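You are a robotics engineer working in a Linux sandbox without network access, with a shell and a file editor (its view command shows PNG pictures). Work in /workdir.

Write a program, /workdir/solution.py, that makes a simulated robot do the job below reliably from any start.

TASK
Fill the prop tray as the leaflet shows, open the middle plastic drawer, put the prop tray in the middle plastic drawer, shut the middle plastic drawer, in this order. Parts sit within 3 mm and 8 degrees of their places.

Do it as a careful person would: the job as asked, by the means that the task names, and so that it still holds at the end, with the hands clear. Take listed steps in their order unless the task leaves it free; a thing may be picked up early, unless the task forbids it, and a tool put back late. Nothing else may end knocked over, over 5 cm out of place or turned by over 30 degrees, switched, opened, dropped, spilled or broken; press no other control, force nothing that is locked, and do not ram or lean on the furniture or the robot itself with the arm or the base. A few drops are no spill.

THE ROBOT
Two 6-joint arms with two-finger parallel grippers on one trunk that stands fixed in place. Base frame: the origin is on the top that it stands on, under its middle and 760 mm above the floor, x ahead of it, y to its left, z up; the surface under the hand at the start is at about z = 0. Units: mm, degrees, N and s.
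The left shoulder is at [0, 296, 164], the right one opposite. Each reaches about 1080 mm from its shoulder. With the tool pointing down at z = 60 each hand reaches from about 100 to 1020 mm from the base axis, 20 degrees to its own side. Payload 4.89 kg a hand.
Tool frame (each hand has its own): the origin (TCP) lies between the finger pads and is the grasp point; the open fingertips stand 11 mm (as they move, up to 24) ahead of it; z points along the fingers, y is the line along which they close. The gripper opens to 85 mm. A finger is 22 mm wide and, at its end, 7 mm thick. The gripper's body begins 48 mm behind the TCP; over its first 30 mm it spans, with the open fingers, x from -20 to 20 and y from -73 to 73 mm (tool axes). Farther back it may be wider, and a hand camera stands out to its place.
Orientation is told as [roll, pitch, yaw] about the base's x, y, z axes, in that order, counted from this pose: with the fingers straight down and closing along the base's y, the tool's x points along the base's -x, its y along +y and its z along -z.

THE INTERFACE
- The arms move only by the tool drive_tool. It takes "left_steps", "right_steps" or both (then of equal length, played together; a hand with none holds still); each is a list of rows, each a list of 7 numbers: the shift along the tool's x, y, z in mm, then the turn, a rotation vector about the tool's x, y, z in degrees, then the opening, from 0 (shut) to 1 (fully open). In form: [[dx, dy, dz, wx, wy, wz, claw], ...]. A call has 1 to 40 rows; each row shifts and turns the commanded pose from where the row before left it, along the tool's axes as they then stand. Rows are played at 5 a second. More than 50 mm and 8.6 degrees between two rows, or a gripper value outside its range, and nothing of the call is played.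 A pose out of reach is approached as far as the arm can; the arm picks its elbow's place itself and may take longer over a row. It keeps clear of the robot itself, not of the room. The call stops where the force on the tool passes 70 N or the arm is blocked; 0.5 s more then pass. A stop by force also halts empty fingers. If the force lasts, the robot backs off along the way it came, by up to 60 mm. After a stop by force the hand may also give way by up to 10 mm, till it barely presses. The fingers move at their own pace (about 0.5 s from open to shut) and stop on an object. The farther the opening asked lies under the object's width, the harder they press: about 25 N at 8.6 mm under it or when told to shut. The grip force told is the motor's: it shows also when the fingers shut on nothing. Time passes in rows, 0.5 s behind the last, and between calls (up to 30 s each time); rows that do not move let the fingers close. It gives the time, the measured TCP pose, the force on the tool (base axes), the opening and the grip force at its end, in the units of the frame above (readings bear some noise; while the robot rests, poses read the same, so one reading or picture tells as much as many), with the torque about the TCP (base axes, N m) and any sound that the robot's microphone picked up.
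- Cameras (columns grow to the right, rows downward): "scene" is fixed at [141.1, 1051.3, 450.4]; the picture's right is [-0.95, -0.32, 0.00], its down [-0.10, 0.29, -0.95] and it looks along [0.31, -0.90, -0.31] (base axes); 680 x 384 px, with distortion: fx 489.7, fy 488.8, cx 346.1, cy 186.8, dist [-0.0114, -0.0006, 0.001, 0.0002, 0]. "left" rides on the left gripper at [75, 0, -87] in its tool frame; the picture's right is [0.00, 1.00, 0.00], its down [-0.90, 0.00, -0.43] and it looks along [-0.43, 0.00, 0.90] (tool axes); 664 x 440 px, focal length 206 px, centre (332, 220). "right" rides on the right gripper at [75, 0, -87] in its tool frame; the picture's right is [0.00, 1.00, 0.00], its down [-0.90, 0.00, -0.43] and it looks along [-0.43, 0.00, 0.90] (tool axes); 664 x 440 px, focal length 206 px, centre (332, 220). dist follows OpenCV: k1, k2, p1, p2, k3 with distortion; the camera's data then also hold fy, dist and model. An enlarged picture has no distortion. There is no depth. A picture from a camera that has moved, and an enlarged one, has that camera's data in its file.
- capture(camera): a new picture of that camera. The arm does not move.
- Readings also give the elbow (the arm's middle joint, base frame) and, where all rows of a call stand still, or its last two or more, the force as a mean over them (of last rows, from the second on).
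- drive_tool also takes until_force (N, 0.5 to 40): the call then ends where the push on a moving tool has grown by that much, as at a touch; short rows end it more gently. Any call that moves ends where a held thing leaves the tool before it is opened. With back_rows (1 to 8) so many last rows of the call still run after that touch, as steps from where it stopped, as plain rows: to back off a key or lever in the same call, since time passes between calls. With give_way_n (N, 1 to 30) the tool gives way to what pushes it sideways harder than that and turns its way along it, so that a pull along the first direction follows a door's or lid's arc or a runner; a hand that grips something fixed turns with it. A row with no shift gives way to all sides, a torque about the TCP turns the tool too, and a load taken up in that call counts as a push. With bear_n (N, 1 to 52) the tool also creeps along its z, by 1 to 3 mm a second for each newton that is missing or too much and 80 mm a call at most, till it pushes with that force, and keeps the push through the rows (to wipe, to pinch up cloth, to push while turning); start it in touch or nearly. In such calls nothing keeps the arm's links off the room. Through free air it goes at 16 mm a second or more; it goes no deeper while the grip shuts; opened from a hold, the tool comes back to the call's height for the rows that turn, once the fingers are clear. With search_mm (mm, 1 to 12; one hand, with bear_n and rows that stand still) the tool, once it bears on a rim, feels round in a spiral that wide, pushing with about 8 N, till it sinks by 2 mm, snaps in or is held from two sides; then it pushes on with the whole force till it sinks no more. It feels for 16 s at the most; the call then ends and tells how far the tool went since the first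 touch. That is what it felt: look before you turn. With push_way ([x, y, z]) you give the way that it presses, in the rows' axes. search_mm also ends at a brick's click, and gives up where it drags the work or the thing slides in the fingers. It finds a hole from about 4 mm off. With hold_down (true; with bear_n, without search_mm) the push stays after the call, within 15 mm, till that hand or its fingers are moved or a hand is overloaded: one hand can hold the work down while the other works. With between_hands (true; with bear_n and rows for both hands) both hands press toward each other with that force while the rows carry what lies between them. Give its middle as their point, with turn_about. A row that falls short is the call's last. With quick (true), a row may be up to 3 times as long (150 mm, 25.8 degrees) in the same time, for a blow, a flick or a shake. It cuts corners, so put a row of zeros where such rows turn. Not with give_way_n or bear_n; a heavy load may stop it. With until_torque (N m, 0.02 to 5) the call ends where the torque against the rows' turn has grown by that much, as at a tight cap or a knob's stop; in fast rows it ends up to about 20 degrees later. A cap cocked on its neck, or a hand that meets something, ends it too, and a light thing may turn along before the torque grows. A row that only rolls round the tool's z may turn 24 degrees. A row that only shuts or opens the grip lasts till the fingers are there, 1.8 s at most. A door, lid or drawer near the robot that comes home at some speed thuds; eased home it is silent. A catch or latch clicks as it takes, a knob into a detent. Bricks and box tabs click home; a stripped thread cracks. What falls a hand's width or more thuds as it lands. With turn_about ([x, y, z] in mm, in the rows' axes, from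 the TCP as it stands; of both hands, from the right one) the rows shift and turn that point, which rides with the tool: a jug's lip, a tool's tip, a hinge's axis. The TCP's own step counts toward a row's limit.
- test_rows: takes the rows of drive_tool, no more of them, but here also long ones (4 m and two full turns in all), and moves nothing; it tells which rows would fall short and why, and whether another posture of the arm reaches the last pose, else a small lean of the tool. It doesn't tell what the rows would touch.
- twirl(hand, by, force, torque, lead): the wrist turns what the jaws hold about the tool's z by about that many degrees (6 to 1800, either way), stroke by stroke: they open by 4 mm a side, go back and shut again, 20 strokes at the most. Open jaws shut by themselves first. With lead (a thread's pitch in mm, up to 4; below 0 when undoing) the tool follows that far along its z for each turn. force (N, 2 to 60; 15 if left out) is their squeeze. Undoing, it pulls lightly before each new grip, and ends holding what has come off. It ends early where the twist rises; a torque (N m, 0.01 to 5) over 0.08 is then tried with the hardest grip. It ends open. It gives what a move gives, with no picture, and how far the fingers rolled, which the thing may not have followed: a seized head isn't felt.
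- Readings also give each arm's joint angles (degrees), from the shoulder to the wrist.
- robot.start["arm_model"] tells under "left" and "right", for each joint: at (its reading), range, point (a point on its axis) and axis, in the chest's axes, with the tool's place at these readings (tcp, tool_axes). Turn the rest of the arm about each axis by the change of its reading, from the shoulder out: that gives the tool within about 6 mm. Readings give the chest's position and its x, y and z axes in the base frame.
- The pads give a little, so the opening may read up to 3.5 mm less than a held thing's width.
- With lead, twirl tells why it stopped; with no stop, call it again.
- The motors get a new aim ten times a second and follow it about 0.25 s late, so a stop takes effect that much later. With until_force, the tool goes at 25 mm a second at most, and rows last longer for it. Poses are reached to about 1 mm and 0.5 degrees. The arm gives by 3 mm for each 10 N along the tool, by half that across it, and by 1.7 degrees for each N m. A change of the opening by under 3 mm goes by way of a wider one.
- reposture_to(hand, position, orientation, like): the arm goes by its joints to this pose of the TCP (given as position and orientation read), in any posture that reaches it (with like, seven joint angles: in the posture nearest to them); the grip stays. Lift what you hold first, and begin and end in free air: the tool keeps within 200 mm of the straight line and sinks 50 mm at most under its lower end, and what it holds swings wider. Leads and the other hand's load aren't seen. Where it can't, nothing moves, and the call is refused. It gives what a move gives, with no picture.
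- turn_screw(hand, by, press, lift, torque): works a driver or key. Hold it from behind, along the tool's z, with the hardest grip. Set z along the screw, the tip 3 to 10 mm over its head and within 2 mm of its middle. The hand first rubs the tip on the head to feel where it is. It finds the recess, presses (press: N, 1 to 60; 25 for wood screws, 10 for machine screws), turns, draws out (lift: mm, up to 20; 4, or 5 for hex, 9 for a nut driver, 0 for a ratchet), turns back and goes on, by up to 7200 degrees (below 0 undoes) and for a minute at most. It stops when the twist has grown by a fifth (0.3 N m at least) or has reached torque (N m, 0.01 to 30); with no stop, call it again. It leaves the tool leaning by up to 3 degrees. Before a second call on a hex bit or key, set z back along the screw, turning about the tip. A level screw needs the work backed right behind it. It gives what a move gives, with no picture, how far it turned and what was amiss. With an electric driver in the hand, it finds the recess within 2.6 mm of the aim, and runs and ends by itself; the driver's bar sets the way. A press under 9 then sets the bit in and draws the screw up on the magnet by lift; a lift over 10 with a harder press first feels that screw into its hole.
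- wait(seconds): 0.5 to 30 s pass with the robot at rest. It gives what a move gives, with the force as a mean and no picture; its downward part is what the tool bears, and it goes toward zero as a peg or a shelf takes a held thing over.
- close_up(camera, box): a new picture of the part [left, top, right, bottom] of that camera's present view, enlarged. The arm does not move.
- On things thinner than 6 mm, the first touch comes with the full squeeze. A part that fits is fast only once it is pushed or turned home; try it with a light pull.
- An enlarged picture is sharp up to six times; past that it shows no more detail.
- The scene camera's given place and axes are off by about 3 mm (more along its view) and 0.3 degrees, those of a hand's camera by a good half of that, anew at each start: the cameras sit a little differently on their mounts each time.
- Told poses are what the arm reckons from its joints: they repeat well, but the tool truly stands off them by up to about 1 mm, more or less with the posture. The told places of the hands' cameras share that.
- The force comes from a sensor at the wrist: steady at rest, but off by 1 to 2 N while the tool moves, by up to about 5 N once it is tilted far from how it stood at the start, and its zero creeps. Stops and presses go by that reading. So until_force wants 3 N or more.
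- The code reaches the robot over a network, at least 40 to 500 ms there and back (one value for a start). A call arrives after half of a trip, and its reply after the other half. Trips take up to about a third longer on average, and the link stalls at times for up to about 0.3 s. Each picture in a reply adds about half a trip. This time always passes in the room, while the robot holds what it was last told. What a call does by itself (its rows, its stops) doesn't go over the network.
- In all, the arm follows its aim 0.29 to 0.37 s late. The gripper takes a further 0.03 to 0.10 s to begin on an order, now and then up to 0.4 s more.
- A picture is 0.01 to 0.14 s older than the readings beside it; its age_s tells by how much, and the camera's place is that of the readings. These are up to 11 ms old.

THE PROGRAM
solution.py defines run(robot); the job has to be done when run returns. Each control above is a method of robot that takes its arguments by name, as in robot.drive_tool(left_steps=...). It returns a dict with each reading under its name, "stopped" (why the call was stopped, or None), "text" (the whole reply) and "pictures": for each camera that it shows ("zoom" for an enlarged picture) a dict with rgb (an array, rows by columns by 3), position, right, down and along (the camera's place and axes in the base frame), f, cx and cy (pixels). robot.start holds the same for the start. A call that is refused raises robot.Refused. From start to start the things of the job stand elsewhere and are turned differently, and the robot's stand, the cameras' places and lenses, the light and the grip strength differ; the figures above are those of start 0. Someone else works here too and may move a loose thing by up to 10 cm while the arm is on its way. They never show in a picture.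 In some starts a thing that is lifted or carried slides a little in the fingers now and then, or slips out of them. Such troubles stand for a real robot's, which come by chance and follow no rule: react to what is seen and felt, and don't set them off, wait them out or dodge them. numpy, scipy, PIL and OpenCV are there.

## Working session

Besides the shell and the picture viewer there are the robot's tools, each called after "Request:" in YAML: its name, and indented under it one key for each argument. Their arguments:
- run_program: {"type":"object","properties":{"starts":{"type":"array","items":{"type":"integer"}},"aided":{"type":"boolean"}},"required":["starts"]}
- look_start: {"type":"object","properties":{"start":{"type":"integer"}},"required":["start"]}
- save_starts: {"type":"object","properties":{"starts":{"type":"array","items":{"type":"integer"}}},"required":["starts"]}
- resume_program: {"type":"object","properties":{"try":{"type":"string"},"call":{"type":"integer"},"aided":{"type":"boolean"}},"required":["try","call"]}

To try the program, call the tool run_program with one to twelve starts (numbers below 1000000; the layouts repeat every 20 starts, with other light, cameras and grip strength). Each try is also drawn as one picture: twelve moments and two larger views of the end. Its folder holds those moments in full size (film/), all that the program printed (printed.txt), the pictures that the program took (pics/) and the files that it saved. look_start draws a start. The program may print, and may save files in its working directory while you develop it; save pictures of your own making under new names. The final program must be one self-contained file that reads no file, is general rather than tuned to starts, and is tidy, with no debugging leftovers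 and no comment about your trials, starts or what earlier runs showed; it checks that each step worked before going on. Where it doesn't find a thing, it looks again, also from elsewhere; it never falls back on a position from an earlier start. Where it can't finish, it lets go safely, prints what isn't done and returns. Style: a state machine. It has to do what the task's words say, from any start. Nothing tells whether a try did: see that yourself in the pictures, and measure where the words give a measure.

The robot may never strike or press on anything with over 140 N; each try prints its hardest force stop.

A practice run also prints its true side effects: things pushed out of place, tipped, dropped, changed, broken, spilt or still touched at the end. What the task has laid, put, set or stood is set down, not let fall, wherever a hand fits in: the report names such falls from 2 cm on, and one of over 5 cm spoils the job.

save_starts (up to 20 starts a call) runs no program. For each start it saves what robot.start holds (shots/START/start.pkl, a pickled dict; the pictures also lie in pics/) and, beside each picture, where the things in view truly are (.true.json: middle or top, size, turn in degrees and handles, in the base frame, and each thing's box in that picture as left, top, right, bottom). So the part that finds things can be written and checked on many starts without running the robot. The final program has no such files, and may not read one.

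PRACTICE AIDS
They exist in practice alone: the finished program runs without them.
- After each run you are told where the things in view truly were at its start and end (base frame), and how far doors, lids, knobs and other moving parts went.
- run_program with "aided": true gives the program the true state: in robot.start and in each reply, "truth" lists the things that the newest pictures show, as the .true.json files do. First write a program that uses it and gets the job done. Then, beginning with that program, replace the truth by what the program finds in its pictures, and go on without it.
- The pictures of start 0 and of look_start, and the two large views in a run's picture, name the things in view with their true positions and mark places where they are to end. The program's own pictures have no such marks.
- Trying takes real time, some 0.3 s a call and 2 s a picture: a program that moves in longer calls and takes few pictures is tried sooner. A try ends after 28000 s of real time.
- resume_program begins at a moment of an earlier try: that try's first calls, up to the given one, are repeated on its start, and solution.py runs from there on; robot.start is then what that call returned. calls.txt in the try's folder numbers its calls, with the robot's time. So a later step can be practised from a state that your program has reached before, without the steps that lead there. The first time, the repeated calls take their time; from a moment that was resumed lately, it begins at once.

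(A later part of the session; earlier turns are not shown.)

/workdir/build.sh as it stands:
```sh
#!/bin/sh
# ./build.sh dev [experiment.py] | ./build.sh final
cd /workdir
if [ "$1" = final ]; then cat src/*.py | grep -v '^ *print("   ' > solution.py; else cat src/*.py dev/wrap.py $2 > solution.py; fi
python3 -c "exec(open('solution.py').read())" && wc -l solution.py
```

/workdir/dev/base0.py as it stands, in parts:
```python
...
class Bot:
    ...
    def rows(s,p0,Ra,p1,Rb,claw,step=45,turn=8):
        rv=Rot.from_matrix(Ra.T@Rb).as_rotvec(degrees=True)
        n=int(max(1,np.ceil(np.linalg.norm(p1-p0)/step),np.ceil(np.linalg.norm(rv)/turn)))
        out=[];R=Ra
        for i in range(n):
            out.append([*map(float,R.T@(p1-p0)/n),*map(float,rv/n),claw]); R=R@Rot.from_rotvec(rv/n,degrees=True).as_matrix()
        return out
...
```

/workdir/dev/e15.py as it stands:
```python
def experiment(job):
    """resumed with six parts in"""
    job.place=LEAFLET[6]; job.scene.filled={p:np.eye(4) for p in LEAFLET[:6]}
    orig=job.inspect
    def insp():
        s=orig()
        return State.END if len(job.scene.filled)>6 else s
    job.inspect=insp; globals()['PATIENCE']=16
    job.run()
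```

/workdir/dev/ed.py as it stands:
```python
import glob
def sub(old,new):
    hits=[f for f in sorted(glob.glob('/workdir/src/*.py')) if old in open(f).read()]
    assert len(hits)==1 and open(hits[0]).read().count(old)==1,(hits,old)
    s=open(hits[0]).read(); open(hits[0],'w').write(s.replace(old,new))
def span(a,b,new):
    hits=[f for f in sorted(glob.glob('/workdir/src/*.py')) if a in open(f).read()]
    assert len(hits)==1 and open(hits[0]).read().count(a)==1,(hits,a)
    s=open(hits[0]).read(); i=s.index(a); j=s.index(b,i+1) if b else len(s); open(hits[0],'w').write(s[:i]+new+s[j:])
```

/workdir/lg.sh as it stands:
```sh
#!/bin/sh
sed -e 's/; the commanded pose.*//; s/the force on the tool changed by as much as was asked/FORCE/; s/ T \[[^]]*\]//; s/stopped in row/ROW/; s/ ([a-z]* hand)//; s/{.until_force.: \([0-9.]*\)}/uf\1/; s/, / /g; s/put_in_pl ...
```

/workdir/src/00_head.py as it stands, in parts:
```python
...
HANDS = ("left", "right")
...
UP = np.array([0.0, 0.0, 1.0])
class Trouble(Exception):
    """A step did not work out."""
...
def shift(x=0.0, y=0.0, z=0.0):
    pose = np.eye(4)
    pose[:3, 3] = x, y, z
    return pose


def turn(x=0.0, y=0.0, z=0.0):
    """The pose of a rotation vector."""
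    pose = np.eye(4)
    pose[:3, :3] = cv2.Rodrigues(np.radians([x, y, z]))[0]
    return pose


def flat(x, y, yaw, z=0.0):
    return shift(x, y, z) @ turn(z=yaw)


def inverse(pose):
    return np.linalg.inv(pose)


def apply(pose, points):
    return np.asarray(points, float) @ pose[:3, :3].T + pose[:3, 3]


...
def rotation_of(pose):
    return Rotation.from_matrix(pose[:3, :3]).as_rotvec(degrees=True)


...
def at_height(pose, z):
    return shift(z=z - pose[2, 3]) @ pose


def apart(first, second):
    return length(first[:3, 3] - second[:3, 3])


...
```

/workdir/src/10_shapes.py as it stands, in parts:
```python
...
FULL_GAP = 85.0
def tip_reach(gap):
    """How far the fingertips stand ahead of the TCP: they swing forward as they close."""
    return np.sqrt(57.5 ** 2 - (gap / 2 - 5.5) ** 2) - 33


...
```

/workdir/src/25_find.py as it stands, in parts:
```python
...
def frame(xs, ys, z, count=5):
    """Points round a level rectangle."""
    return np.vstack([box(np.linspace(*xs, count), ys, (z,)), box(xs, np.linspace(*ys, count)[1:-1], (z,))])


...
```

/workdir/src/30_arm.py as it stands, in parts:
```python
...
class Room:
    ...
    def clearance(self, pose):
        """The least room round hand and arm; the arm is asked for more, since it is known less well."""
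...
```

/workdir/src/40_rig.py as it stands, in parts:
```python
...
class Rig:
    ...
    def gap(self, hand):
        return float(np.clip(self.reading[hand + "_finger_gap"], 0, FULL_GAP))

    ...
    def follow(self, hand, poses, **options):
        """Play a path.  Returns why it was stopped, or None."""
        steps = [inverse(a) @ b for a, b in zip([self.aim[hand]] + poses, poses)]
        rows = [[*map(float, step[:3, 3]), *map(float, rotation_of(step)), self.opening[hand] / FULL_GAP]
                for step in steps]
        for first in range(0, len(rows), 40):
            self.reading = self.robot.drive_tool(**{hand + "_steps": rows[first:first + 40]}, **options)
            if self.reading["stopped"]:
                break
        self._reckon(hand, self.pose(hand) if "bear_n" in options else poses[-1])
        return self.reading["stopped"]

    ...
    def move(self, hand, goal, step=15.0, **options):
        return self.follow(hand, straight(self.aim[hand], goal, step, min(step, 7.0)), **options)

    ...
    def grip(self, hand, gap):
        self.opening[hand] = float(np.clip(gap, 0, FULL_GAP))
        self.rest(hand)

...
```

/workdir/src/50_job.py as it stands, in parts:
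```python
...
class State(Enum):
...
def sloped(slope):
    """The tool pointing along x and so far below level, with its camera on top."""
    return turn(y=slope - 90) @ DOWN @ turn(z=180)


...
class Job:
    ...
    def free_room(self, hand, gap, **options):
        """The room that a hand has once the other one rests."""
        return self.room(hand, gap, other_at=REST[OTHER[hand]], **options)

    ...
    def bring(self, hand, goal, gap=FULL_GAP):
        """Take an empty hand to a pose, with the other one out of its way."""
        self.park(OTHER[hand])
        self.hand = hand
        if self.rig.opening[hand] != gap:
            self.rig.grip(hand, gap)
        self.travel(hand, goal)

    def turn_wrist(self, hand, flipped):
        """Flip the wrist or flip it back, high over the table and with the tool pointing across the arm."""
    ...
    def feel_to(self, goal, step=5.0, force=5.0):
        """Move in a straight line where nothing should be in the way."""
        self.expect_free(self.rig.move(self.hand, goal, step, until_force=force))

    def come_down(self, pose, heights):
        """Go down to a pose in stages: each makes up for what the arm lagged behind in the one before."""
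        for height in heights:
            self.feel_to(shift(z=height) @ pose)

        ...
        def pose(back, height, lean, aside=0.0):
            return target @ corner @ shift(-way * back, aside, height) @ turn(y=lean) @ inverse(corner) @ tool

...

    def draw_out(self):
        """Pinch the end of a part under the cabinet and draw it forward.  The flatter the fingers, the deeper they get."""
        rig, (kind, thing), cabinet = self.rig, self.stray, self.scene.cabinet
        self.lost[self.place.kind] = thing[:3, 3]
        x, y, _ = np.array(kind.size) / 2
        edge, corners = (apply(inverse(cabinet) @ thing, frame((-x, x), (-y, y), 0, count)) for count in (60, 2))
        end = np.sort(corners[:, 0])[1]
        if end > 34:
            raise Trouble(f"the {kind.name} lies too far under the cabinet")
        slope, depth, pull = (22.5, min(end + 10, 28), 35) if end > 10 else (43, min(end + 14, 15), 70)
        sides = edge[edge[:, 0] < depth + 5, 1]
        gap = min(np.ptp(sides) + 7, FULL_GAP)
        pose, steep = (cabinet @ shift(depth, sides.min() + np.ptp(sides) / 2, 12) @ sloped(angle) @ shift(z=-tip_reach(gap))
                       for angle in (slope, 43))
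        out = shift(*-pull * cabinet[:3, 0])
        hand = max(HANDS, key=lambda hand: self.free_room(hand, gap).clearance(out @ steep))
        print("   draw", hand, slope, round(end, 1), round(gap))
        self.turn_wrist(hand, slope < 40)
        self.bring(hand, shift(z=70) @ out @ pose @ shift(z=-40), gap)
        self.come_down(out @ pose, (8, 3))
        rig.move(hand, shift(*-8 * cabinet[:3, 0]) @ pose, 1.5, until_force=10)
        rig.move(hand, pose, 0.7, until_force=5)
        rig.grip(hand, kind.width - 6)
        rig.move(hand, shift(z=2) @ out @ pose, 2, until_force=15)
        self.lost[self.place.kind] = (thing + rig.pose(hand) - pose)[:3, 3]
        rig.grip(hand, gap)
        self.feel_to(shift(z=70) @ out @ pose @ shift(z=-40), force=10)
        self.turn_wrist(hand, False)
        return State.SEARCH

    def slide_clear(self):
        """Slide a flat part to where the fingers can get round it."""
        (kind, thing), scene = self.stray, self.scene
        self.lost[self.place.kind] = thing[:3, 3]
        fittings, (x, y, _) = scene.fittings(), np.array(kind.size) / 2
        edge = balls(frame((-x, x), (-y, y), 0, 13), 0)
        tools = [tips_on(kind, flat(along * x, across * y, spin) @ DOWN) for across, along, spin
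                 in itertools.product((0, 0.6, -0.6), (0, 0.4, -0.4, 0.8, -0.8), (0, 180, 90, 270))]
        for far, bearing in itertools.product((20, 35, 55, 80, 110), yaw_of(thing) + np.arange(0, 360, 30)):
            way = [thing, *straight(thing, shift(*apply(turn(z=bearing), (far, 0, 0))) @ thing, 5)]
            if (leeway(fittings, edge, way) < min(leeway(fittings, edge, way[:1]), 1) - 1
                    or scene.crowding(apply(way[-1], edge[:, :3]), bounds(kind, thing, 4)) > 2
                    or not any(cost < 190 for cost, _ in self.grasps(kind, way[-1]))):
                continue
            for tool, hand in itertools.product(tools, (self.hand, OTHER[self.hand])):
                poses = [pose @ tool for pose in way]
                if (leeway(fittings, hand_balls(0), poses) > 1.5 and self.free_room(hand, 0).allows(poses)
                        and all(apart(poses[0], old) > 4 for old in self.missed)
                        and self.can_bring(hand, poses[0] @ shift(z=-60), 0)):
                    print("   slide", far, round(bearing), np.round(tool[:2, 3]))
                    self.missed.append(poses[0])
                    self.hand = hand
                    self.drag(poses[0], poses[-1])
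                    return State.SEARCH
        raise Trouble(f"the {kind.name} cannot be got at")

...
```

```bash
cd /workdir && cat > dev/e16.py <<'E'
def experiment(job):
    rig=job.rig; h='right'; rig.opening[h]=53; C=flat(608.2,-381.3,-38.15)
    def rep(t):
        P=inverse(C)@rig.pose(h); F=rig.reading[h+'_contact_force']
        tr=[(q['centre'],q.get('yaw')) for q in rig.robot.capture(camera='scene').get('truth') or [] if 'bar' in q['name'] or q['name']=='middle plastic drawer']
        print(t,'tips',(P@shift(z=tip_reach(rig.gap(h))))[:3,3],'gap',rig.gap(h),F,tr)
    P=rig.aim[h]
    rig.opening[h]=63; rig.move(h,shift(*5*C[:3,1])@P,1); rep('a')
    rig.move(h,shift(*20*C[:3,0])@rig.aim[h],0.5,until_force=4); rep('b')
    rig.move(h,shift(*-4*C[:3,0])@rig.aim[h],1); rep('c')
    rig.move(h,shift(z=-8)@rig.aim[h],0.3,until_force=4); rep('d')
    rig.move(h,shift(z=1.2)@rig.aim[h],0.5); rep('e')
    rig.move(h,shift(*20*C[:3,0])@rig.aim[h],0.5,until_force=4); rep('f')
    for g in (54,48,43,38,33,26):
        rig.grip(h,g); rep('g')
    rig.move(h,shift(*-35*C[:3,0])@rig.aim[h],2); rep('h')
E
./build.sh dev dev/e16.py
```

```text
1947 solution.py
```

Request:
resume_program:
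  try: "031_start32"
  call: 259
  aided: true

```text
start 32: the program ran to its end; ended at 585 s after 26 calls; force stops 0; side effects: block blue is still touched; picture: runs/032_start32/film.png
truly, at the start (base frame, mm): prop tray middle [203.0, -91.0, 28.0], turned -132.0 degrees; long divider middle [435.0, -10.0, 22.0], turned -91.0 degrees; long divider middle [480.0, -11.0, 22.0], turned -91.0 degrees; short divider middle [525.0, -11.0, 22.0], turned -91.0 degrees; toy carrot middle [296.0, -373.0, 20.0], turned -12.0 degrees; toy eggplant middle [214.0, -474.0, 16.0], turned 57.0 degrees; toy pepper middle [537.0, -382.0, 22.0], turned -110.0 degrees; toy lemon middle [472.0, -570.0, 25.0], turned 34.0 degrees; flat wooden bar middle [649.0, -392.0, 8.0], turned 5.0 degrees; coffee pod middle [342.0, -480.0, 22.0], turned -53.0 degrees; toy carrot middle [217.0, 200.0, 20.0], turned -159.0 degrees; toy eggplant middle [425.0, 295.0, 16.0], turned -176.0 degrees; toy lemon middle [295.0, 299.0, 25.0], turned 64.0 degrees; coffee pod middle [418.0, 129.0, 22.0], turned 89.0 degrees; middle plastic drawer middle [741.0, -487.0, 136.0], slid to 0.0 (shut 0.0, open 210.0); middle plastic drawer inside top [704.0, -457.0, 122.0], turned -128.0 degrees
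truly, at the end (base frame, mm): prop tray middle [201.0, -95.0, 28.0], turned -132.0 degrees; long divider middle [207.0, -46.0, 14.0], turned -132.0 degrees; long divider middle [250.0, -83.0, 14.0], turned -132.0 degrees; short divider middle [137.0, -124.0, 14.0], turned -132.0 degrees; toy carrot middle [296.0, -373.0, 20.0], turned -12.0 degrees; toy eggplant middle [214.0, -474.0, 16.0], turned 57.0 degrees; toy pepper middle [271.0, -104.0, 26.0], turned -132.0 degrees; toy lemon middle [472.0, -570.0, 25.0], turned 34.0 degrees; flat wooden bar middle [637.0, -384.0, 8.0], turned -31.0 degrees; coffee pod middle [342.0, -480.0, 22.0], turned -53.0 degrees; toy carrot middle [186.0, -27.0, 24.0], turned -132.0 degrees; toy eggplant middle [228.0, -66.0, 20.0], turned -132.0 degrees; toy lemon middle [295.0, 299.0, 25.0], turned 64.0 degrees; coffee pod middle [418.0, 129.0, 22.0], turned 89.0 degrees; middle plastic drawer middle [746.0, -487.0, 136.0], slid to 0.2 (shut 0.0, open 210.0); middle plastic drawer inside top [709.0, -457.0, 122.0], turned -129.0 degrees
truly, parts that move: middle plastic drawer slides from 0 (shut) to 210 (open) mm: 0 at the start, 0 to 0.2 on the way, 0.2 at the end
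a tips [26.55 12.24 13.06] gap 63.2 [-1.9, -0.7, -3.7] [([649.0, -392.0, 8.0], 5.0), ([741.0, -487.0, 136.0], None)]
b tips [29.85 12.38 11.96] gap 63.2 [-2.8, -1.3, -3.9] [([649.0, -392.0, 8.0], 5.0), ([742.0, -488.0, 136.0], None)]
c tips [25.46 12.65 12.56] gap 63.2 [-1.7, -1.5, -3.8] [([649.0, -392.0, 8.0], 5.0), ([742.0, -488.0, 136.0], None)]
d tips [25.68 12.67 10.26] gap 63.2 [-2.0, -1.1, -2.5] [([649.0, -392.0, 8.0], 5.0), ([742.0, -488.0, 136.0], None)]
e tips [25.73 12.48 11.36] gap 63.2 [-2.3, -1.1, -3.6] [([649.0, -392.0, 8.0], 5.0), ([742.0, -488.0, 136.0], None)]
f tips [32.69 12.36 10.86] gap 63.2 [-2.6, -1.8, -4.0] [([649.0, -392.0, 8.0], 5.0), ([742.0, -488.0, 136.0], None)]
g tips [34.36 12.23 10.54] gap 53.8 [-2.9, -1.3, -5.9] [([650.0, -392.0, 8.0], 5.0), ([743.0, -488.0, 136.0], None)]
g tips [35.15 12.06 10.09] gap 48.4 [-3.3, -1.7, -3.3] [([653.0, -392.0, 8.0], 2.0), ([744.0, -488.0, 136.0], None)]
g tips [35.92 12.66 10.01] gap 43.3 [-2.3, -1.3, -3.0] [([659.0, -395.0, 8.0], -8.0), ([745.0, -487.0, 136.0], None)]
g tips [36.52 12.24 10.  ] gap 35.5 [-4.0, -1.4, -0.8] [([663.0, -401.0, 8.0], -21.0), ([745.0, -487.0, 136.0], None)]
g tips [36.53 12.18 10.34] gap 33.9 [-5.3, -2.3, -0.6] [([663.0, -404.0, 8.0], -27.0), ([746.0, -487.0, 136.0], None)]
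g tips [36.47 12.35 10.37] gap 33.1 [-4.1, 0.8, 0.3] [([664.0, -405.0, 8.0], -30.0), ([746.0, -487.0, 136.0], None)]
h tips [ 2.98 12.53 10.4 ] gap 33.1 [-2.0, -1.4, -3.8] [([637.0, -384.0, 8.0], -31.0), ([746.0, -487.0, 136.0], None)]
```

```bash
cd /workdir && python3 - <<'E'
exec(open('dev/ed.py').read())
span("    def draw_out(self):","    def slide_clear",'''    def draw_out(self):
        """Pinch the end of a part under the cabinet and draw it forward.  Flatter fingers get deeper under it."""
        rig, (kind, thing), cabinet = self.rig, self.stray, self.scene.cabinet
        self.lost[self.place.kind] = thing[:3, 3]
        x, y, _ = np.array(kind.size) / 2
        edge, corners = (apply(inverse(cabinet) @ thing, frame((-x, x), (-y, y), 0, count)) for count in (60, 2))
        end = np.sort(corners[:, 0])[1]
        slope, depth, pull = (22.5, min(end + 10, 33), 40) if end > 10 else (43, min(end + 14, 15), 70)
        if end > depth:
            raise Trouble(f"the {kind.name} lies too far under the cabinet")
        sides = edge[edge[:, 0] < depth + 3, 1]
        gap, tips = min(np.ptp(sides) + 7, FULL_GAP), cabinet @ shift(depth, sides.min() + np.ptp(sides) / 2, 10)
        pose, steep = (tips @ sloped(angle) @ shift(z=-tip_reach(gap)) for angle in (slope, 43))
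        out = shift(*-pull * cabinet[:3, 0])
        above = shift(z=70) @ out @ pose @ shift(z=-40)
        hand = max(HANDS, key=lambda hand: self.free_room(hand, gap).clearance(out @ steep))
        print("   draw", hand, slope, round(end, 1), round(gap))
        self.turn_wrist(hand, slope < 40)
        self.bring(hand, above, gap)
        self.come_down(out @ pose, (10, 5))
        rig.move(hand, shift(z=-4) @ out @ pose, 0.3, until_force=4)
        pose = at_height(pose, rig.pose(hand)[2, 3] + slope / 25)
        rig.move(hand, out @ pose)
        rig.move(hand, pose, 0.6, until_force=4)
        print("   short by", (inverse(cabinet) @ (pose - rig.pose(hand)))[:3, 3])
        if apart(pose, rig.pose(hand)) > max(2, depth - end - 4):
            raise Trouble(f"the fingers do not get round the {kind.name}")
        rig.grip(hand, kind.width - 4)
        rig.move(hand, shift(z=2) @ out @ pose, 2, until_force=15)
        self.lost[self.place.kind] = (thing + rig.pose(hand) - pose)[:3, 3]
        rig.grip(hand, gap)
        self.feel_to(above, force=10)
        self.turn_wrist(hand, False)
        return State.SEARCH

''')
E
./build.sh dev dev/e15.py
```

```text
1945 solution.py
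```

Request:
resume_program:
  try: "022_start32"
  call: 225
  aided: true

```text
start 32: the program ran to its end; ended at 796 s after 97 calls; force stops 0; side effects: none; picture: runs/033_start32/film.png
truly, at the start (base frame, mm): prop tray middle [203.0, -91.0, 28.0], turned -132.0 degrees; long divider middle [435.0, -10.0, 22.0], turned -91.0 degrees; long divider middle [480.0, -11.0, 22.0], turned -91.0 degrees; short divider middle [525.0, -11.0, 22.0], turned -91.0 degrees; toy carrot middle [296.0, -373.0, 20.0], turned -12.0 degrees; toy eggplant middle [214.0, -474.0, 16.0], turned 57.0 degrees; toy pepper middle [537.0, -382.0, 22.0], turned -110.0 degrees; toy lemon middle [472.0, -570.0, 25.0], turned 34.0 degrees; flat wooden bar middle [649.0, -392.0, 8.0], turned 5.0 degrees; coffee pod middle [342.0, -480.0, 22.0], turned -53.0 degrees; toy carrot middle [217.0, 200.0, 20.0], turned -159.0 degrees; toy eggplant middle [425.0, 295.0, 16.0], turned -176.0 degrees; toy lemon middle [295.0, 299.0, 25.0], turned 64.0 degrees; coffee pod middle [418.0, 129.0, 22.0], turned 89.0 degrees; middle plastic drawer middle [741.0, -487.0, 136.0], slid to 0.0 (shut 0.0, open 210.0); middle plastic drawer inside top [704.0, -457.0, 122.0], turned -128.0 degrees
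truly, at the end (base frame, mm): prop tray middle [201.0, -95.0, 28.0], turned -132.0 degrees; long divider middle [207.0, -46.0, 14.0], turned -132.0 degrees; long divider middle [250.0, -83.0, 14.0], turned -132.0 degrees; short divider middle [137.0, -124.0, 14.0], turned -132.0 degrees; toy carrot middle [296.0, -373.0, 20.0], turned -12.0 degrees; toy eggplant middle [214.0, -474.0, 16.0], turned 57.0 degrees; toy pepper middle [271.0, -104.0, 26.0], turned -132.0 degrees; toy lemon middle [472.0, -570.0, 25.0], turned 34.0 degrees; flat wooden bar middle [649.0, -392.0, 8.0], turned 5.0 degrees; coffee pod middle [342.0, -480.0, 22.0], turned -53.0 degrees; toy carrot middle [186.0, -27.0, 24.0], turned -132.0 degrees; toy eggplant middle [228.0, -66.0, 20.0], turned -132.0 degrees; toy lemon middle [295.0, 299.0, 25.0], turned 64.0 degrees; coffee pod middle [418.0, 129.0, 22.0], turned 89.0 degrees; middle plastic drawer middle [741.0, -487.0, 136.0], slid to 0.0 (shut 0.0, open 210.0); middle plastic drawer inside top [704.0, -457.0, 122.0], turned -128.0 degrees
truly, parts that move: middle plastic drawer slides from 0 (shut) to 210 (open) mm: 0 at the start, 0 to 0 on the way, 0 at the end; top plastic drawer slides from 0 (shut) to 210 (open) mm: 0 at the start, 0 to 0 on the way, 0 at the end
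PICK: no wooden bar is in sight and in reach
DRAW_OUT: the fingers do not get round the wooden bar
DRAW_OUT: the fingers do not get round the wooden bar
DRAW_OUT: the fingers do not get round the wooden bar
Not done: the wooden bar is not in its place; the coffee pod is not in its place; the lemon is not in its place; the tray is not in the drawer
```

```bash
cd /workdir && ./lg.sh 033_start32 | grep -v '^     off' | sed -n 42,175p | sed 's/experiment\///' | grep -v 'survey\|search/bring\|turn_wrist\|sits\|state PICK\|pic search$' | head -80
```

```text
   stray [(0.78 15 np.float64(651.6) np.float64(-393.1) np.float64(7.5))]
   state DRAW_OUT
   draw right 22.5 30.2 56
#29 527.9 draw_out/bring/grip r n2  [580.2 -60.0 480.1] [0.1 79.8 -124.9] F [-3.6 0.4 -1.5] gap 56.2 0.2 
#30 534.6 draw_out/bring/travel r n29  [565.2 -334.1 101.9] [-0.5 67.6 141.2] F [-2.2 -0.6 -3.0] gap 56.2 0.2 
#31 538.9 draw_out/come_down/feel_to r n17 uf5.0 [593.8 -359.0 27.3] [-0.5 67.6 141.3] F [-2.5 -1.2 -3.2] gap 56.2 0.0 
#32 540.0 draw_out/come_down/feel_to r n1 uf5.0 [593.9 -358.7 23.0] [-0.5 67.6 141.3] F [-2.0 -1.2 -3.1] gap 56.2 0.1 
#33 545.2 draw_out r n31 uf4 [593.7 -358.9 18.0] [-0.2 67.6 141.6] F [-1.3 -1.2 -2.0] gap 56.2 0.4 ROW 22: FORCE
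#34 546.3 draw_out r n1  [594.3 -357.4 18.9] [-0.5 67.6 141.3] F [-2.1 -1.7 -3.3] gap 56.2 0.0 
#35 553.0 draw_out r n40 uf4 [607.5 -368.3 17.8] [-0.3 67.6 141.5] F [-2.4 -2.5 -2.0] gap 56.2 0.1 ROW 30: FORCE
   short by [23.24 -0.69  1.1 ]
DRAW_OUT: the fingers do not get round the wooden bar
   state RECOVER
#36 554.3 recover/grip r n2  [607.5 -368.3 17.7] [-0.4 67.6 141.4] F [-2.2 -1.4 -2.7] gap 60.1 0.0 
#37 557.0 recover/glide r n7 uf15 [578.1 -345.7 32.5] [-0.4 67.6 141.4] F [-2.0 -0.9 -3.3] gap 60.1 0.1 
#38 560.8 recover/glide r n10 uf15 [578.3 -346.1 99.7] [-0.3 67.6 141.4] F [-2.6 -0.4 -3.0] gap 60.1 0.0 
   state SEARCH
#44 pic search ('marker cap' [590.0 -161.0 10.0] -7.0 0)
   stray [(0.72 15 np.float64(637.4) np.float64(-411.2) np.float64(7.5))]
   state DRAW_OUT
   draw right 22.5 32.1 58
#52 615.6 draw_out/bring/grip r n2  [580.1 -60.1 479.9] [-0.9 79.9 -125.9] F [-2.9 0.2 -2.5] gap 58.1 0.1 
#53 622.3 draw_out/bring/travel r n29  [561.6 -341.3 102.7] [-0.3 67.6 141.4] F [-2.4 -1.0 -3.2] gap 58.1 0.1 
#54 626.6 draw_out/come_down/feel_to r n17 uf5.0 [590.9 -364.0 27.1] [-0.3 67.6 141.4] F [-2.2 -0.6 -3.2] gap 58.1 0.0 
#55 627.7 draw_out/come_down/feel_to r n1 uf5.0 [590.9 -364.1 22.1] [-0.3 67.6 141.4] F [-1.8 -0.9 -2.9] gap 58.1 0.1 
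#56 632.8 draw_out r n30 uf4 [591.2 -364.0 17.8] [-0.1 67.6 141.5] F [-2.2 -0.5 -3.0] gap 58.1 0.4 ROW 22: FORCE
#57 633.9 draw_out r n1  [589.6 -363.5 18.7] [-0.2 67.6 142.0] F [-2.2 -1.3 -3.1] gap 58.1 0.0 
#58 642.8 draw_out r n40 uf4 [606.6 -376.9 17.8] [-0.2 67.6 142.0] F [-2.6 -0.8 -4.7] gap 58.1 0.1 
#59 649.3 draw_out r n28 uf4 [618.4 -386.3 17.8] [-0.2 67.6 142.0] F [-2.2 -0.6 -3.6] gap 58.1 0.1 
   short by [3.91 0.24 0.9 ]
DRAW_OUT: the fingers do not get round the wooden bar
   state RECOVER
#60 650.8 recover/grip r n2  [618.3 -386.3 17.8] [-0.2 67.6 142.0] F [-2.8 -0.7 -3.9] gap 62.0 0.0 
#61 653.6 recover/glide r n8 uf15 [586.7 -362.1 32.8] [-0.2 67.6 142.0] F [-2.3 -0.7 -3.7] gap 62.0 0.1 
#62 657.4 recover/glide r n10 uf15 [587.5 -362.4 99.6] [-0.2 67.6 142.0] F [-2.2 -1.4 -4.1] gap 62.0 0.1 
   state SEARCH
#68 pic search ('small play cup' [677.0 -237.0 30.0] -90.0 0)
   stray [(0.76 15 np.float64(637.3) np.float64(-411.7) np.float64(7.5))]
   state DRAW_OUT
   draw right 22.5 32.6 58
#76 712.1 draw_out/bring/grip r n2  [580.4 -59.9 480.2] [-1.5 79.9 -126.6] F [-3.6 0.0 -1.7] gap 58.1 0.0 
#77 718.8 draw_out/bring/travel r n29  [562.7 -341.6 102.7] [-0.8 67.9 141.3] F [-2.3 -0.7 -3.6] gap 58.1 0.1 
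#78 723.1 draw_out/come_down/feel_to r n17 uf5.0 [590.9 -363.6 27.6] [-0.7 67.8 141.5] F [-2.1 -1.0 -4.1] gap 58.1 0.0 
#79 724.3 draw_out/come_down/feel_to r n2 uf5.0 [590.7 -363.6 22.6] [-0.7 67.9 141.4] F [-2.3 -1.4 -3.3] gap 58.1 0.0 
#80 729.5 draw_out r n31 uf4 [590.7 -363.6 17.9] [-0.4 67.8 141.8] F [-1.8 -1.4 -3.2] gap 58.1 0.0 ROW 22: FORCE
#81 730.6 draw_out r n1  [589.6 -364.0 18.8] [0.6 67.5 142.2] F [-2.7 -1.1 -3.5] gap 58.1 0.0 
#82 737.8 draw_out r n40 uf4 [603.7 -375.3 17.6] [0.4 67.6 142.0] F [-1.9 -0.9 -2.9] gap 58.5 0.1 ROW 32: FORCE
   short by [22.27  0.32  1.2 ]
DRAW_OUT: the fingers do not get round the wooden bar
   state RECOVER
#83 739.2 recover/grip r n2  [603.5 -375.5 17.2] [0.1 67.6 141.7] F [-3.6 -1.7 -0.9] gap 62.0 0.0 
#84 741.9 recover/glide r n7 uf15 [574.6 -352.2 32.1] [0.5 67.6 142.1] F [-2.1 -1.4 -3.4] gap 62.4 0.0 
#85 745.7 recover/glide r n10 uf15 [574.3 -352.4 99.8] [0.5 67.6 142.1] F [-2.4 -0.5 -3.6] gap 62.4 0.0 
   state SEARCH
   stray [(0.73 15 np.float64(637.1) np.float64(-411.2) np.float64(7.5))]
   state WITHDRAW
#97 795.4 withdraw/park/travel r n30  [399.7 -379.5 399.7] [0.0 -0.2 0.0] F [-0.4 0.3 -0.3] gap 85.0 0.0 
Not done: the wooden bar is not in its place; the coffee pod is not in its place; the lemon is not in its place; the tray is not in the drawer
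  cpu 25.876230754999998
```

```bash
cd /workdir && cat > dev/e16.py <<'E'
def experiment(job):
    rig=job.rig; h='right'; r=rig.robot
    for row in ([.04,0,0,0,0,0],[.06,0,0,0,0,0],[0,.14,.26,0,0,0],[0,0,-.545,0,0,0],[0,0,0,.04,0,0],[0,0,0,0,.06,0],[0,0,0,0,0,.14],[0,0,0,0,0,.26],[1.04,0,0,0,0,0],[-1.06,0,0,0,0,0]):
        for opt in ({},{'until_force':20}):
            P=rig.pose(h); rig.reading=r.drive_tool(right_steps=[row+[1]]*40,**opt); D=inverse(P)@rig.pose(h)
            print(row,opt,np.round([*D[:3,3],*rotation_of(D)],2))
    for c in (.5,.504,.55,.506,.55,.514):
        print(c,r.drive_tool(right_steps=[[0]*6+[c]]*4)['right_finger_gap'])
E
./build.sh dev dev/e16.py
```

```text
1944 solution.py
```

Request:
run_program:
  starts: [12]
  aided: true

```text
start 12: the program ran to its end; ended at 186 s after 26 calls; force stops 0; side effects: none; picture: runs/034_start12/film.png
truly, at the start (base frame, mm): prop tray middle [203.0, -91.0, 28.0], turned -132.0 degrees; long divider middle [435.0, -10.0, 22.0], turned -91.0 degrees; long divider middle [480.0, -11.0, 22.0], turned -91.0 degrees; short divider middle [525.0, -11.0, 22.0], turned -91.0 degrees; toy carrot middle [296.0, -373.0, 20.0], turned -12.0 degrees; toy eggplant middle [214.0, -474.0, 16.0], turned 57.0 degrees; toy pepper middle [537.0, -382.0, 22.0], turned -110.0 degrees; toy lemon middle [472.0, -570.0, 25.0], turned 34.0 degrees; flat wooden bar middle [649.0, -392.0, 8.0], turned 5.0 degrees; coffee pod middle [342.0, -480.0, 22.0], turned -53.0 degrees; toy carrot middle [217.0, 200.0, 20.0], turned -159.0 degrees; toy eggplant middle [425.0, 295.0, 16.0], turned -176.0 degrees; toy lemon middle [295.0, 299.0, 25.0], turned 64.0 degrees; coffee pod middle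 [418.0, 129.0, 22.0], turned 89.0 degrees; middle plastic drawer middle [741.0, -487.0, 136.0], slid to 0.0 (shut 0.0, open 210.0); middle plastic drawer inside top [704.0, -457.0, 122.0], turned -128.0 degrees
truly, at the end (base frame, mm): prop tray middle [203.0, -91.0, 28.0], turned -132.0 degrees; long divider middle [435.0, -10.0, 22.0], turned -91.0 degrees; long divider middle [480.0, -11.0, 22.0], turned -91.0 degrees; short divider middle [525.0, -11.0, 22.0], turned -91.0 degrees; toy carrot middle [296.0, -373.0, 20.0], turned -12.0 degrees; toy eggplant middle [214.0, -474.0, 16.0], turned 57.0 degrees; toy pepper middle [537.0, -382.0, 22.0], turned -110.0 degrees; toy lemon middle [472.0, -570.0, 25.0], turned 34.0 degrees; flat wooden bar middle [649.0, -392.0, 8.0], turned 5.0 degrees; coffee pod middle [342.0, -480.0, 22.0], turned -53.0 degrees; toy carrot middle [217.0, 200.0, 20.0], turned -159.0 degrees; toy eggplant middle [425.0, 295.0, 16.0], turned -176.0 degrees; toy lemon middle [295.0, 299.0, 25.0], turned 64.0 degrees; coffee pod middle [418.0, 129.0, 22.0], turned 89.0 degrees; middle plastic drawer middle [741.0, -487.0, 136.0], slid to 0.0 (shut 0.0, open 210.0); middle plastic drawer inside top [704.0, -457.0, 122.0], turned -128.0 degrees
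truly, parts that move: middle plastic drawer slides from 0 (shut) to 210 (open) mm: 0 at the start, 0 to 0 on the way, 0 at the end
[0.04, 0, 0, 0, 0, 0] {} [-0.1  0.1  0.   0.   0.   0. ]
[0.04, 0, 0, 0, 0, 0] {'until_force': 20} [0. 0. 0. 0. 0. 0.]
[0.06, 0, 0, 0, 0, 0] {} [4.1 0.  0.1 0.  0.  0. ]
[0.06, 0, 0, 0, 0, 0] {'until_force': 20} [4.  0.3 0.4 0.  0.  0. ]
[0, 0.14, 0.26, 0, 0, 0] {} [ 0.   3.8 11.4  0.   0.   0. ]
[0, 0.14, 0.26, 0, 0, 0] {'until_force': 20} [ 0.   3.5 11.7  0.   0.   0. ]
[0, 0, -0.545, 0, 0, 0] {} [ -0.2   0.3 -19.1   0.    0.    0. ]
[0, 0, -0.545, 0, 0, 0] {'until_force': 20} [ -0.3   0.  -19.7   0.    0.    0. ]
[0, 0, 0, 0.04, 0, 0] {} [ 0.   0.1 -0.9  1.4  0.2 -0. ]
[0, 0, 0, 0.04, 0, 0] {'until_force': 20} [ 0.6  -0.29  0.21  1.6   0.   -0.  ]
[0, 0, 0, 0, 0.06, 0] {} [-0.4  -0.   -0.    0.4   2.2  -0.12]
[0, 0, 0, 0, 0.06, 0] {'until_force': 20} [-0.3  -0.   -0.01 -0.13  2.43  0.36]
[0, 0, 0, 0, 0, 0.14] {} [ 0.47  0.72  0.4  -0.01  0.01  5.09]
[0, 0, 0, 0, 0, 0.14] {'until_force': 20} [-0.11  0.02  0.19 -0.02 -0.02  5.6 ]
[0, 0, 0, 0, 0, 0.26] {} [-0.15 -0.01 -0.71 -0.19  0.11 10.6 ]
[0, 0, 0, 0, 0, 0.26] {'until_force': 20} [ 0.35 -0.45  0.16  0.08 -0.21 10.44]
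[1.04, 0, 0, 0, 0, 0] {} [39.85 -0.03 -0.1   0.   -0.   -0.  ]
[1.04, 0, 0, 0, 0, 0] {'until_force': 20} [39.54 -0.01  0.79  0.   -0.   -0.  ]
[-1.06, 0, 0, 0, 0, 0] {} [-43.4    0.34  -0.37   0.    -0.    -0.  ]
[-1.06, 0, 0, 0, 0, 0] {'until_force': 20} [-44.5   -0.25  -0.06   0.    -0.    -0.  ]
0.5 42.4
0.504 42.4
0.55 47.3
0.506 43.2
0.55 47.3
0.514 44.5
```

```bash
cd /workdir && python3 - <<'E'
exec(open('dev/ed.py').read())
span("        steps = [inverse(a) @ b for a, b in zip([self.aim[hand]] + poses, poses)]","        for first in range(0, len(rows), 40):",'''        rows, at = [], self.aim[hand]
        for pose in poses:  # the robot rounds each row, so the next one makes up for that
            step = inverse(at) @ pose
            way, twist = np.round(step[:3, 3], 1), np.round(rotation_of(step), 2)
            rows.append([*way.tolist(), *twist.tolist(), self.opening[hand] / FULL_GAP])
            at = at @ shift(*way) @ turn(*twist)
''')
sub('''        rig.move(hand, out @ pose)
        rig.move(hand, pose, 0.6, until_force=4)
''','''        rig.move(hand, shift(z=2) @ out @ pose)
        self.feel_to(shift(*UP - 8 * cabinet[:3, 0]) @ pose, 2, 10)
        rig.move(hand, pose, 0.6, until_force=8)
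''')
E
./build.sh dev dev/e15.py
```

```text
1949 solution.py
```

Request:
resume_program:
  try: "022_start32"
  call: 225
  aided: true

```text
start 32: the program ran to its end; ended at 736 s after 104 calls; force stops 0; side effects: none; picture: runs/035_start32/film.png
truly, at the start (base frame, mm): prop tray middle [203.0, -91.0, 28.0], turned -132.0 degrees; long divider middle [435.0, -10.0, 22.0], turned -91.0 degrees; long divider middle [480.0, -11.0, 22.0], turned -91.0 degrees; short divider middle [525.0, -11.0, 22.0], turned -91.0 degrees; toy carrot middle [296.0, -373.0, 20.0], turned -12.0 degrees; toy eggplant middle [214.0, -474.0, 16.0], turned 57.0 degrees; toy pepper middle [537.0, -382.0, 22.0], turned -110.0 degrees; toy lemon middle [472.0, -570.0, 25.0], turned 34.0 degrees; flat wooden bar middle [649.0, -392.0, 8.0], turned 5.0 degrees; coffee pod middle [342.0, -480.0, 22.0], turned -53.0 degrees; toy carrot middle [217.0, 200.0, 20.0], turned -159.0 degrees; toy eggplant middle [425.0, 295.0, 16.0], turned -176.0 degrees; toy lemon middle [295.0, 299.0, 25.0], turned 64.0 degrees; coffee pod middle [418.0, 129.0, 22.0], turned 89.0 degrees; middle plastic drawer middle [741.0, -487.0, 136.0], slid to 0.0 (shut 0.0, open 210.0); middle plastic drawer inside top [704.0, -457.0, 122.0], turned -128.0 degrees
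truly, at the end (base frame, mm): prop tray middle [201.0, -95.0, 28.0], turned -132.0 degrees; long divider middle [207.0, -46.0, 14.0], turned -132.0 degrees; long divider middle [250.0, -83.0, 14.0], turned -132.0 degrees; short divider middle [137.0, -124.0, 14.0], turned -132.0 degrees; toy carrot middle [296.0, -373.0, 20.0], turned -12.0 degrees; toy eggplant middle [214.0, -474.0, 16.0], turned 57.0 degrees; toy pepper middle [271.0, -104.0, 26.0], turned -132.0 degrees; toy lemon middle [472.0, -570.0, 25.0], turned 34.0 degrees; flat wooden bar middle [158.0, -144.0, 12.0], turned 49.0 degrees; coffee pod middle [342.0, -480.0, 22.0], turned -53.0 degrees; toy carrot middle [186.0, -27.0, 24.0], turned -132.0 degrees; toy eggplant middle [228.0, -66.0, 20.0], turned -132.0 degrees; toy lemon middle [295.0, 299.0, 25.0], turned 64.0 degrees; coffee pod middle [418.0, 129.0, 22.0], turned 89.0 degrees; middle plastic drawer middle [745.0, -487.0, 136.0], slid to 0.3 (shut 0.0, open 210.0); middle plastic drawer inside top [707.0, -457.0, 122.0], turned -129.0 degrees
truly, parts that move: middle plastic drawer slides from 0 (shut) to 210 (open) mm: 0 at the start, 0 to 0.3 on the way, 0.3 at the end; top plastic drawer slides from 0 (shut) to 210 (open) mm: 0 at the start, 0 to 0.4 on the way, 0.4 at the end
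PICK: no wooden bar is in sight and in reach
Not done: the coffee pod is not in its place; the lemon is not in its place; the tray is not in the drawer
```

```bash
cd /workdir && ./lg.sh 035_start32 | grep -v '^     off' | sed -n 42,175p | sed 's/experiment\///' | grep -v 'survey\|search/bring\|turn_wrist\|sits\|state PICK\|pic search$\|bring/\|come_down' | head -60
```

```text
   stray [(0.81 15 np.float64(651.6) np.float64(-393.3) np.float64(7.5))]
   state DRAW_OUT
   draw right 22.5 30.3 56
#33 545.9 draw_out r n31 uf4 [593.2 -358.8 18.0] [0.4 67.5 142.2] F [-2.2 -0.9 -3.0] gap 56.2 0.3 ROW 19: FORCE
#34 546.9 draw_out r n1  [594.3 -358.5 21.2] [0.4 67.5 142.3] F [-2.6 -0.9 -4.4] gap 56.2 0.1 
#35 551.0 draw_out/feel_to r n16 uf10 [619.8 -378.3 20.1] [0.5 67.5 142.3] F [-2.0 -1.2 -3.0] gap 56.2 0.0 
#36 554.7 draw_out r n14 uf8 [624.9 -382.6 18.3] [0.3 67.6 142.1] F [-3.4 0.7 -4.2] gap 56.2 0.0 
   short by [ 0.68 -0.27  0.6 ]
#37 556.8 draw_out/grip r n2  [625.2 -382.9 19.2] [0.0 67.7 141.7] F [-4.9 -1.9 -3.6] gap 33.5 14.6 
#38 561.6 draw_out r n20 uf15 [594.2 -358.7 20.8] [0.0 67.7 141.8] F [-2.4 -1.4 -3.0] gap 33.5 15.0 
#39 563.1 draw_out/grip r n2  [594.2 -358.7 20.8] [0.0 67.7 141.8] F [-2.0 -1.3 -3.0] gap 56.6 0.0 
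#40 567.7 draw_out/feel_to r n19 uf10 [564.5 -335.5 103.0] [0.0 67.6 141.8] F [-2.4 -1.8 -4.3] gap 56.6 0.0 
   state SEARCH
#46 pic search ('flat wooden bar' [632.0 -383.0 8.0] -27.0 0) ('middle plastic drawer' [745.0 -487.0 136.0] 0.3 None)
   stray [(0.82 15 np.float64(633.3) np.float64(-383.2) np.float64(7.5))]
   state DRAW_OUT
   draw right 43 -6.4 43
#56 625.5 draw_out r n31 uf4 [552.7 -324.6 23.4] [0.0 47.0 141.9] F [-1.6 -0.8 -1.9] gap 42.9 0.1 ROW 31: FORCE
#57 626.6 draw_out r n1  [553.0 -324.5 26.4] [0.0 47.0 141.9] F [-1.4 -0.9 -2.4] gap 42.9 0.1 
#58 633.7 draw_out/feel_to r n31 uf10 [601.4 -363.0 26.2] [0.0 47.0 141.9] F [-1.4 -0.3 -2.2] gap 42.9 0.1 
#59 637.4 draw_out r n14 uf8 [607.0 -367.5 24.9] [0.0 47.0 141.9] F [-1.7 -0.8 -3.0] gap 42.9 0.2 
   short by [0.74 0.13 0.22]
#60 638.8 draw_out/grip r n2  [607.3 -368.4 25.0] [0.1 47.0 141.9] F [-2.2 -1.5 -2.4] gap 32.0 12.3 
#61 646.7 draw_out r n35 uf15 [552.3 -324.5 27.1] [0.0 47.0 141.9] F [-2.5 -0.5 -2.8] gap 32.0 12.3 
#62 648.1 draw_out/grip r n2  [552.2 -324.7 27.0] [0.0 47.0 141.9] F [-2.2 -0.8 -2.4] gap 43.3 0.1 
#63 653.0 draw_out/feel_to r n20 uf10 [529.1 -306.1 123.0] [0.0 47.0 141.9] F [-0.8 -0.6 -3.5] gap 43.3 0.0 
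   state SEARCH
#66 pic search ('flat wooden bar' [575.0 -343.0 8.0] -38.0 0) ('top plastic drawer' [744.0 -487.0 216.0] 0.4 None)
   stray [(1.01 15 np.float64(576.5) np.float64(-343.7) np.float64(7.5))]
   grasp wooden bar right 122 False 52 [ 576. -344.    8.] [ 9. -0. 24.]
#72 pic pick/sight
   sight [ 0.96 -0.26  0.05  1.  ]
#73 675.9 pick r n4  [552.9 -324.7 90.1] [-0.1 -20.1 -38.1] F [-1.2 0.2 -1.3] gap 52.3 0.1 
#74 679.4 pick/feel_to r n13 uf5.0 [568.6 -337.2 32.6] [-0.1 -20.0 -38.1] F [-0.7 -0.4 -1.9] gap 52.3 0.1 
#75 680.9 pick/grip r n2  [568.6 -337.1 32.0] [-0.1 -20.0 -38.1] F [0.0 0.8 -1.1] gap 32.0 25.4 
#76 682.1 pick r n2  [568.8 -337.2 43.8] [-0.1 -20.1 -38.1] F [-0.6 0.0 -1.7] gap 32.0 25.8 
#77 684.0 pick r n5  [550.1 -322.4 110.0] [-0.1 -20.1 -38.1] F [0.4 -0.4 -2.2] gap 32.0 25.9 
   state SET_ASIDE
#78 687.2 set_aside/travel r n11  [541.4 -316.2 106.5] [-0.1 -19.8 6.5] F [-0.9 -0.4 -1.6] gap 32.0 26.0 
#80 693.5 set_aside/set_down r n10 uf3 [541.2 -316.1 31.9] [-0.1 -19.9 7.0] F [-0.8 -0.2 -0.8] gap 32.0 25.5 
   set [ 0.47 -0.1  -0.1 ]
#81 694.8 set_aside/set_down/grip r n2  [541.2 -316.1 31.9] [-0.1 -19.9 7.0] F [-0.8 -0.3 -0.9] gap 32.0 11.4 
#82 696.4 set_aside/set_down/let_go/grip r n2  [541.2 -316.1 31.9] [-0.1 -19.9 7.0] F [-1.0 -0.3 -1.1] gap 35.1 0.1 
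#83 698.9 set_aside/set_down/let_go r n8  [523.5 -318.4 79.2] [-0.1 -19.9 7.0] F [-1.6 -0.1 -1.7] gap 35.1 0.1 
   grasp wooden bar right 1 True 52 [ 550. -315.    8.] [ 0. -0. 26.]
#86 pic pick/sight ('flat wooden bar' [550.0 -315.0 8.0] 7.0 0)
   sight [-0.48  0.19  0.34  0.97]
#87 705.3 pick r n4  [550.7 -315.2 90.0] [0.0 -0.2 7.0] F [-1.2 -0.1 -1.0] gap 52.3 0.1 
#88 708.5 pick/feel_to r n12 uf5.0 [550.4 -315.2 33.9] [0.0 -0.2 7.0] F [-1.0 -0.4 -0.3] gap 52.3 0.0 
#89 710.0 pick/grip r n2  [550.4 -315.1 34.0] [0.0 -0.2 7.0] F [-0.4 0.4 -0.1] gap 32.0 25.7 
#90 711.2 pick r n2  [550.2 -315.2 45.3] [0.0 -0.3 7.0] F [0.1 0.1 -0.7] gap 32.0 25.8 
#91 713.1 pick r n5  [550.8 -314.9 109.6] [0.3 0.3 7.0] F [-0.3 0.2 -1.8] gap 32.0 25.6 
   state PLACE
#92 717.1 put r n15  [230.8 -62.1 160.4] [0.2 -0.2 48.0] F [1.0 0.1 -0.7] gap 32.0 25.8 
#93 pic put/locate_tray ('flat wooden bar' [231.0 -62.0 134.0] 48.0 0)
   tray [ 0.64  0.43 -0.    1.    0.82]
#94 720.2 put r n9  [158.7 -143.7 100.1] [0.1 -0.3 48.0] F [0.1 1.1 -0.4] gap 32.0 25.7 
#95 pic put/tool_in_part ('flat wooden bar' [158.0 -144.0 74.0] 48.0 0)
   held wooden bar [ 0.32 -0.   -0.   -0.   -0.   -0.64  0.9   0.44]
#98 726.8 put/set_down r n8 uf3 [157.8 -143.5 47.2] [0.1 -0.2 49.0] F [-0.5 -0.2 -0.4] gap 32.0 25.8 
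```

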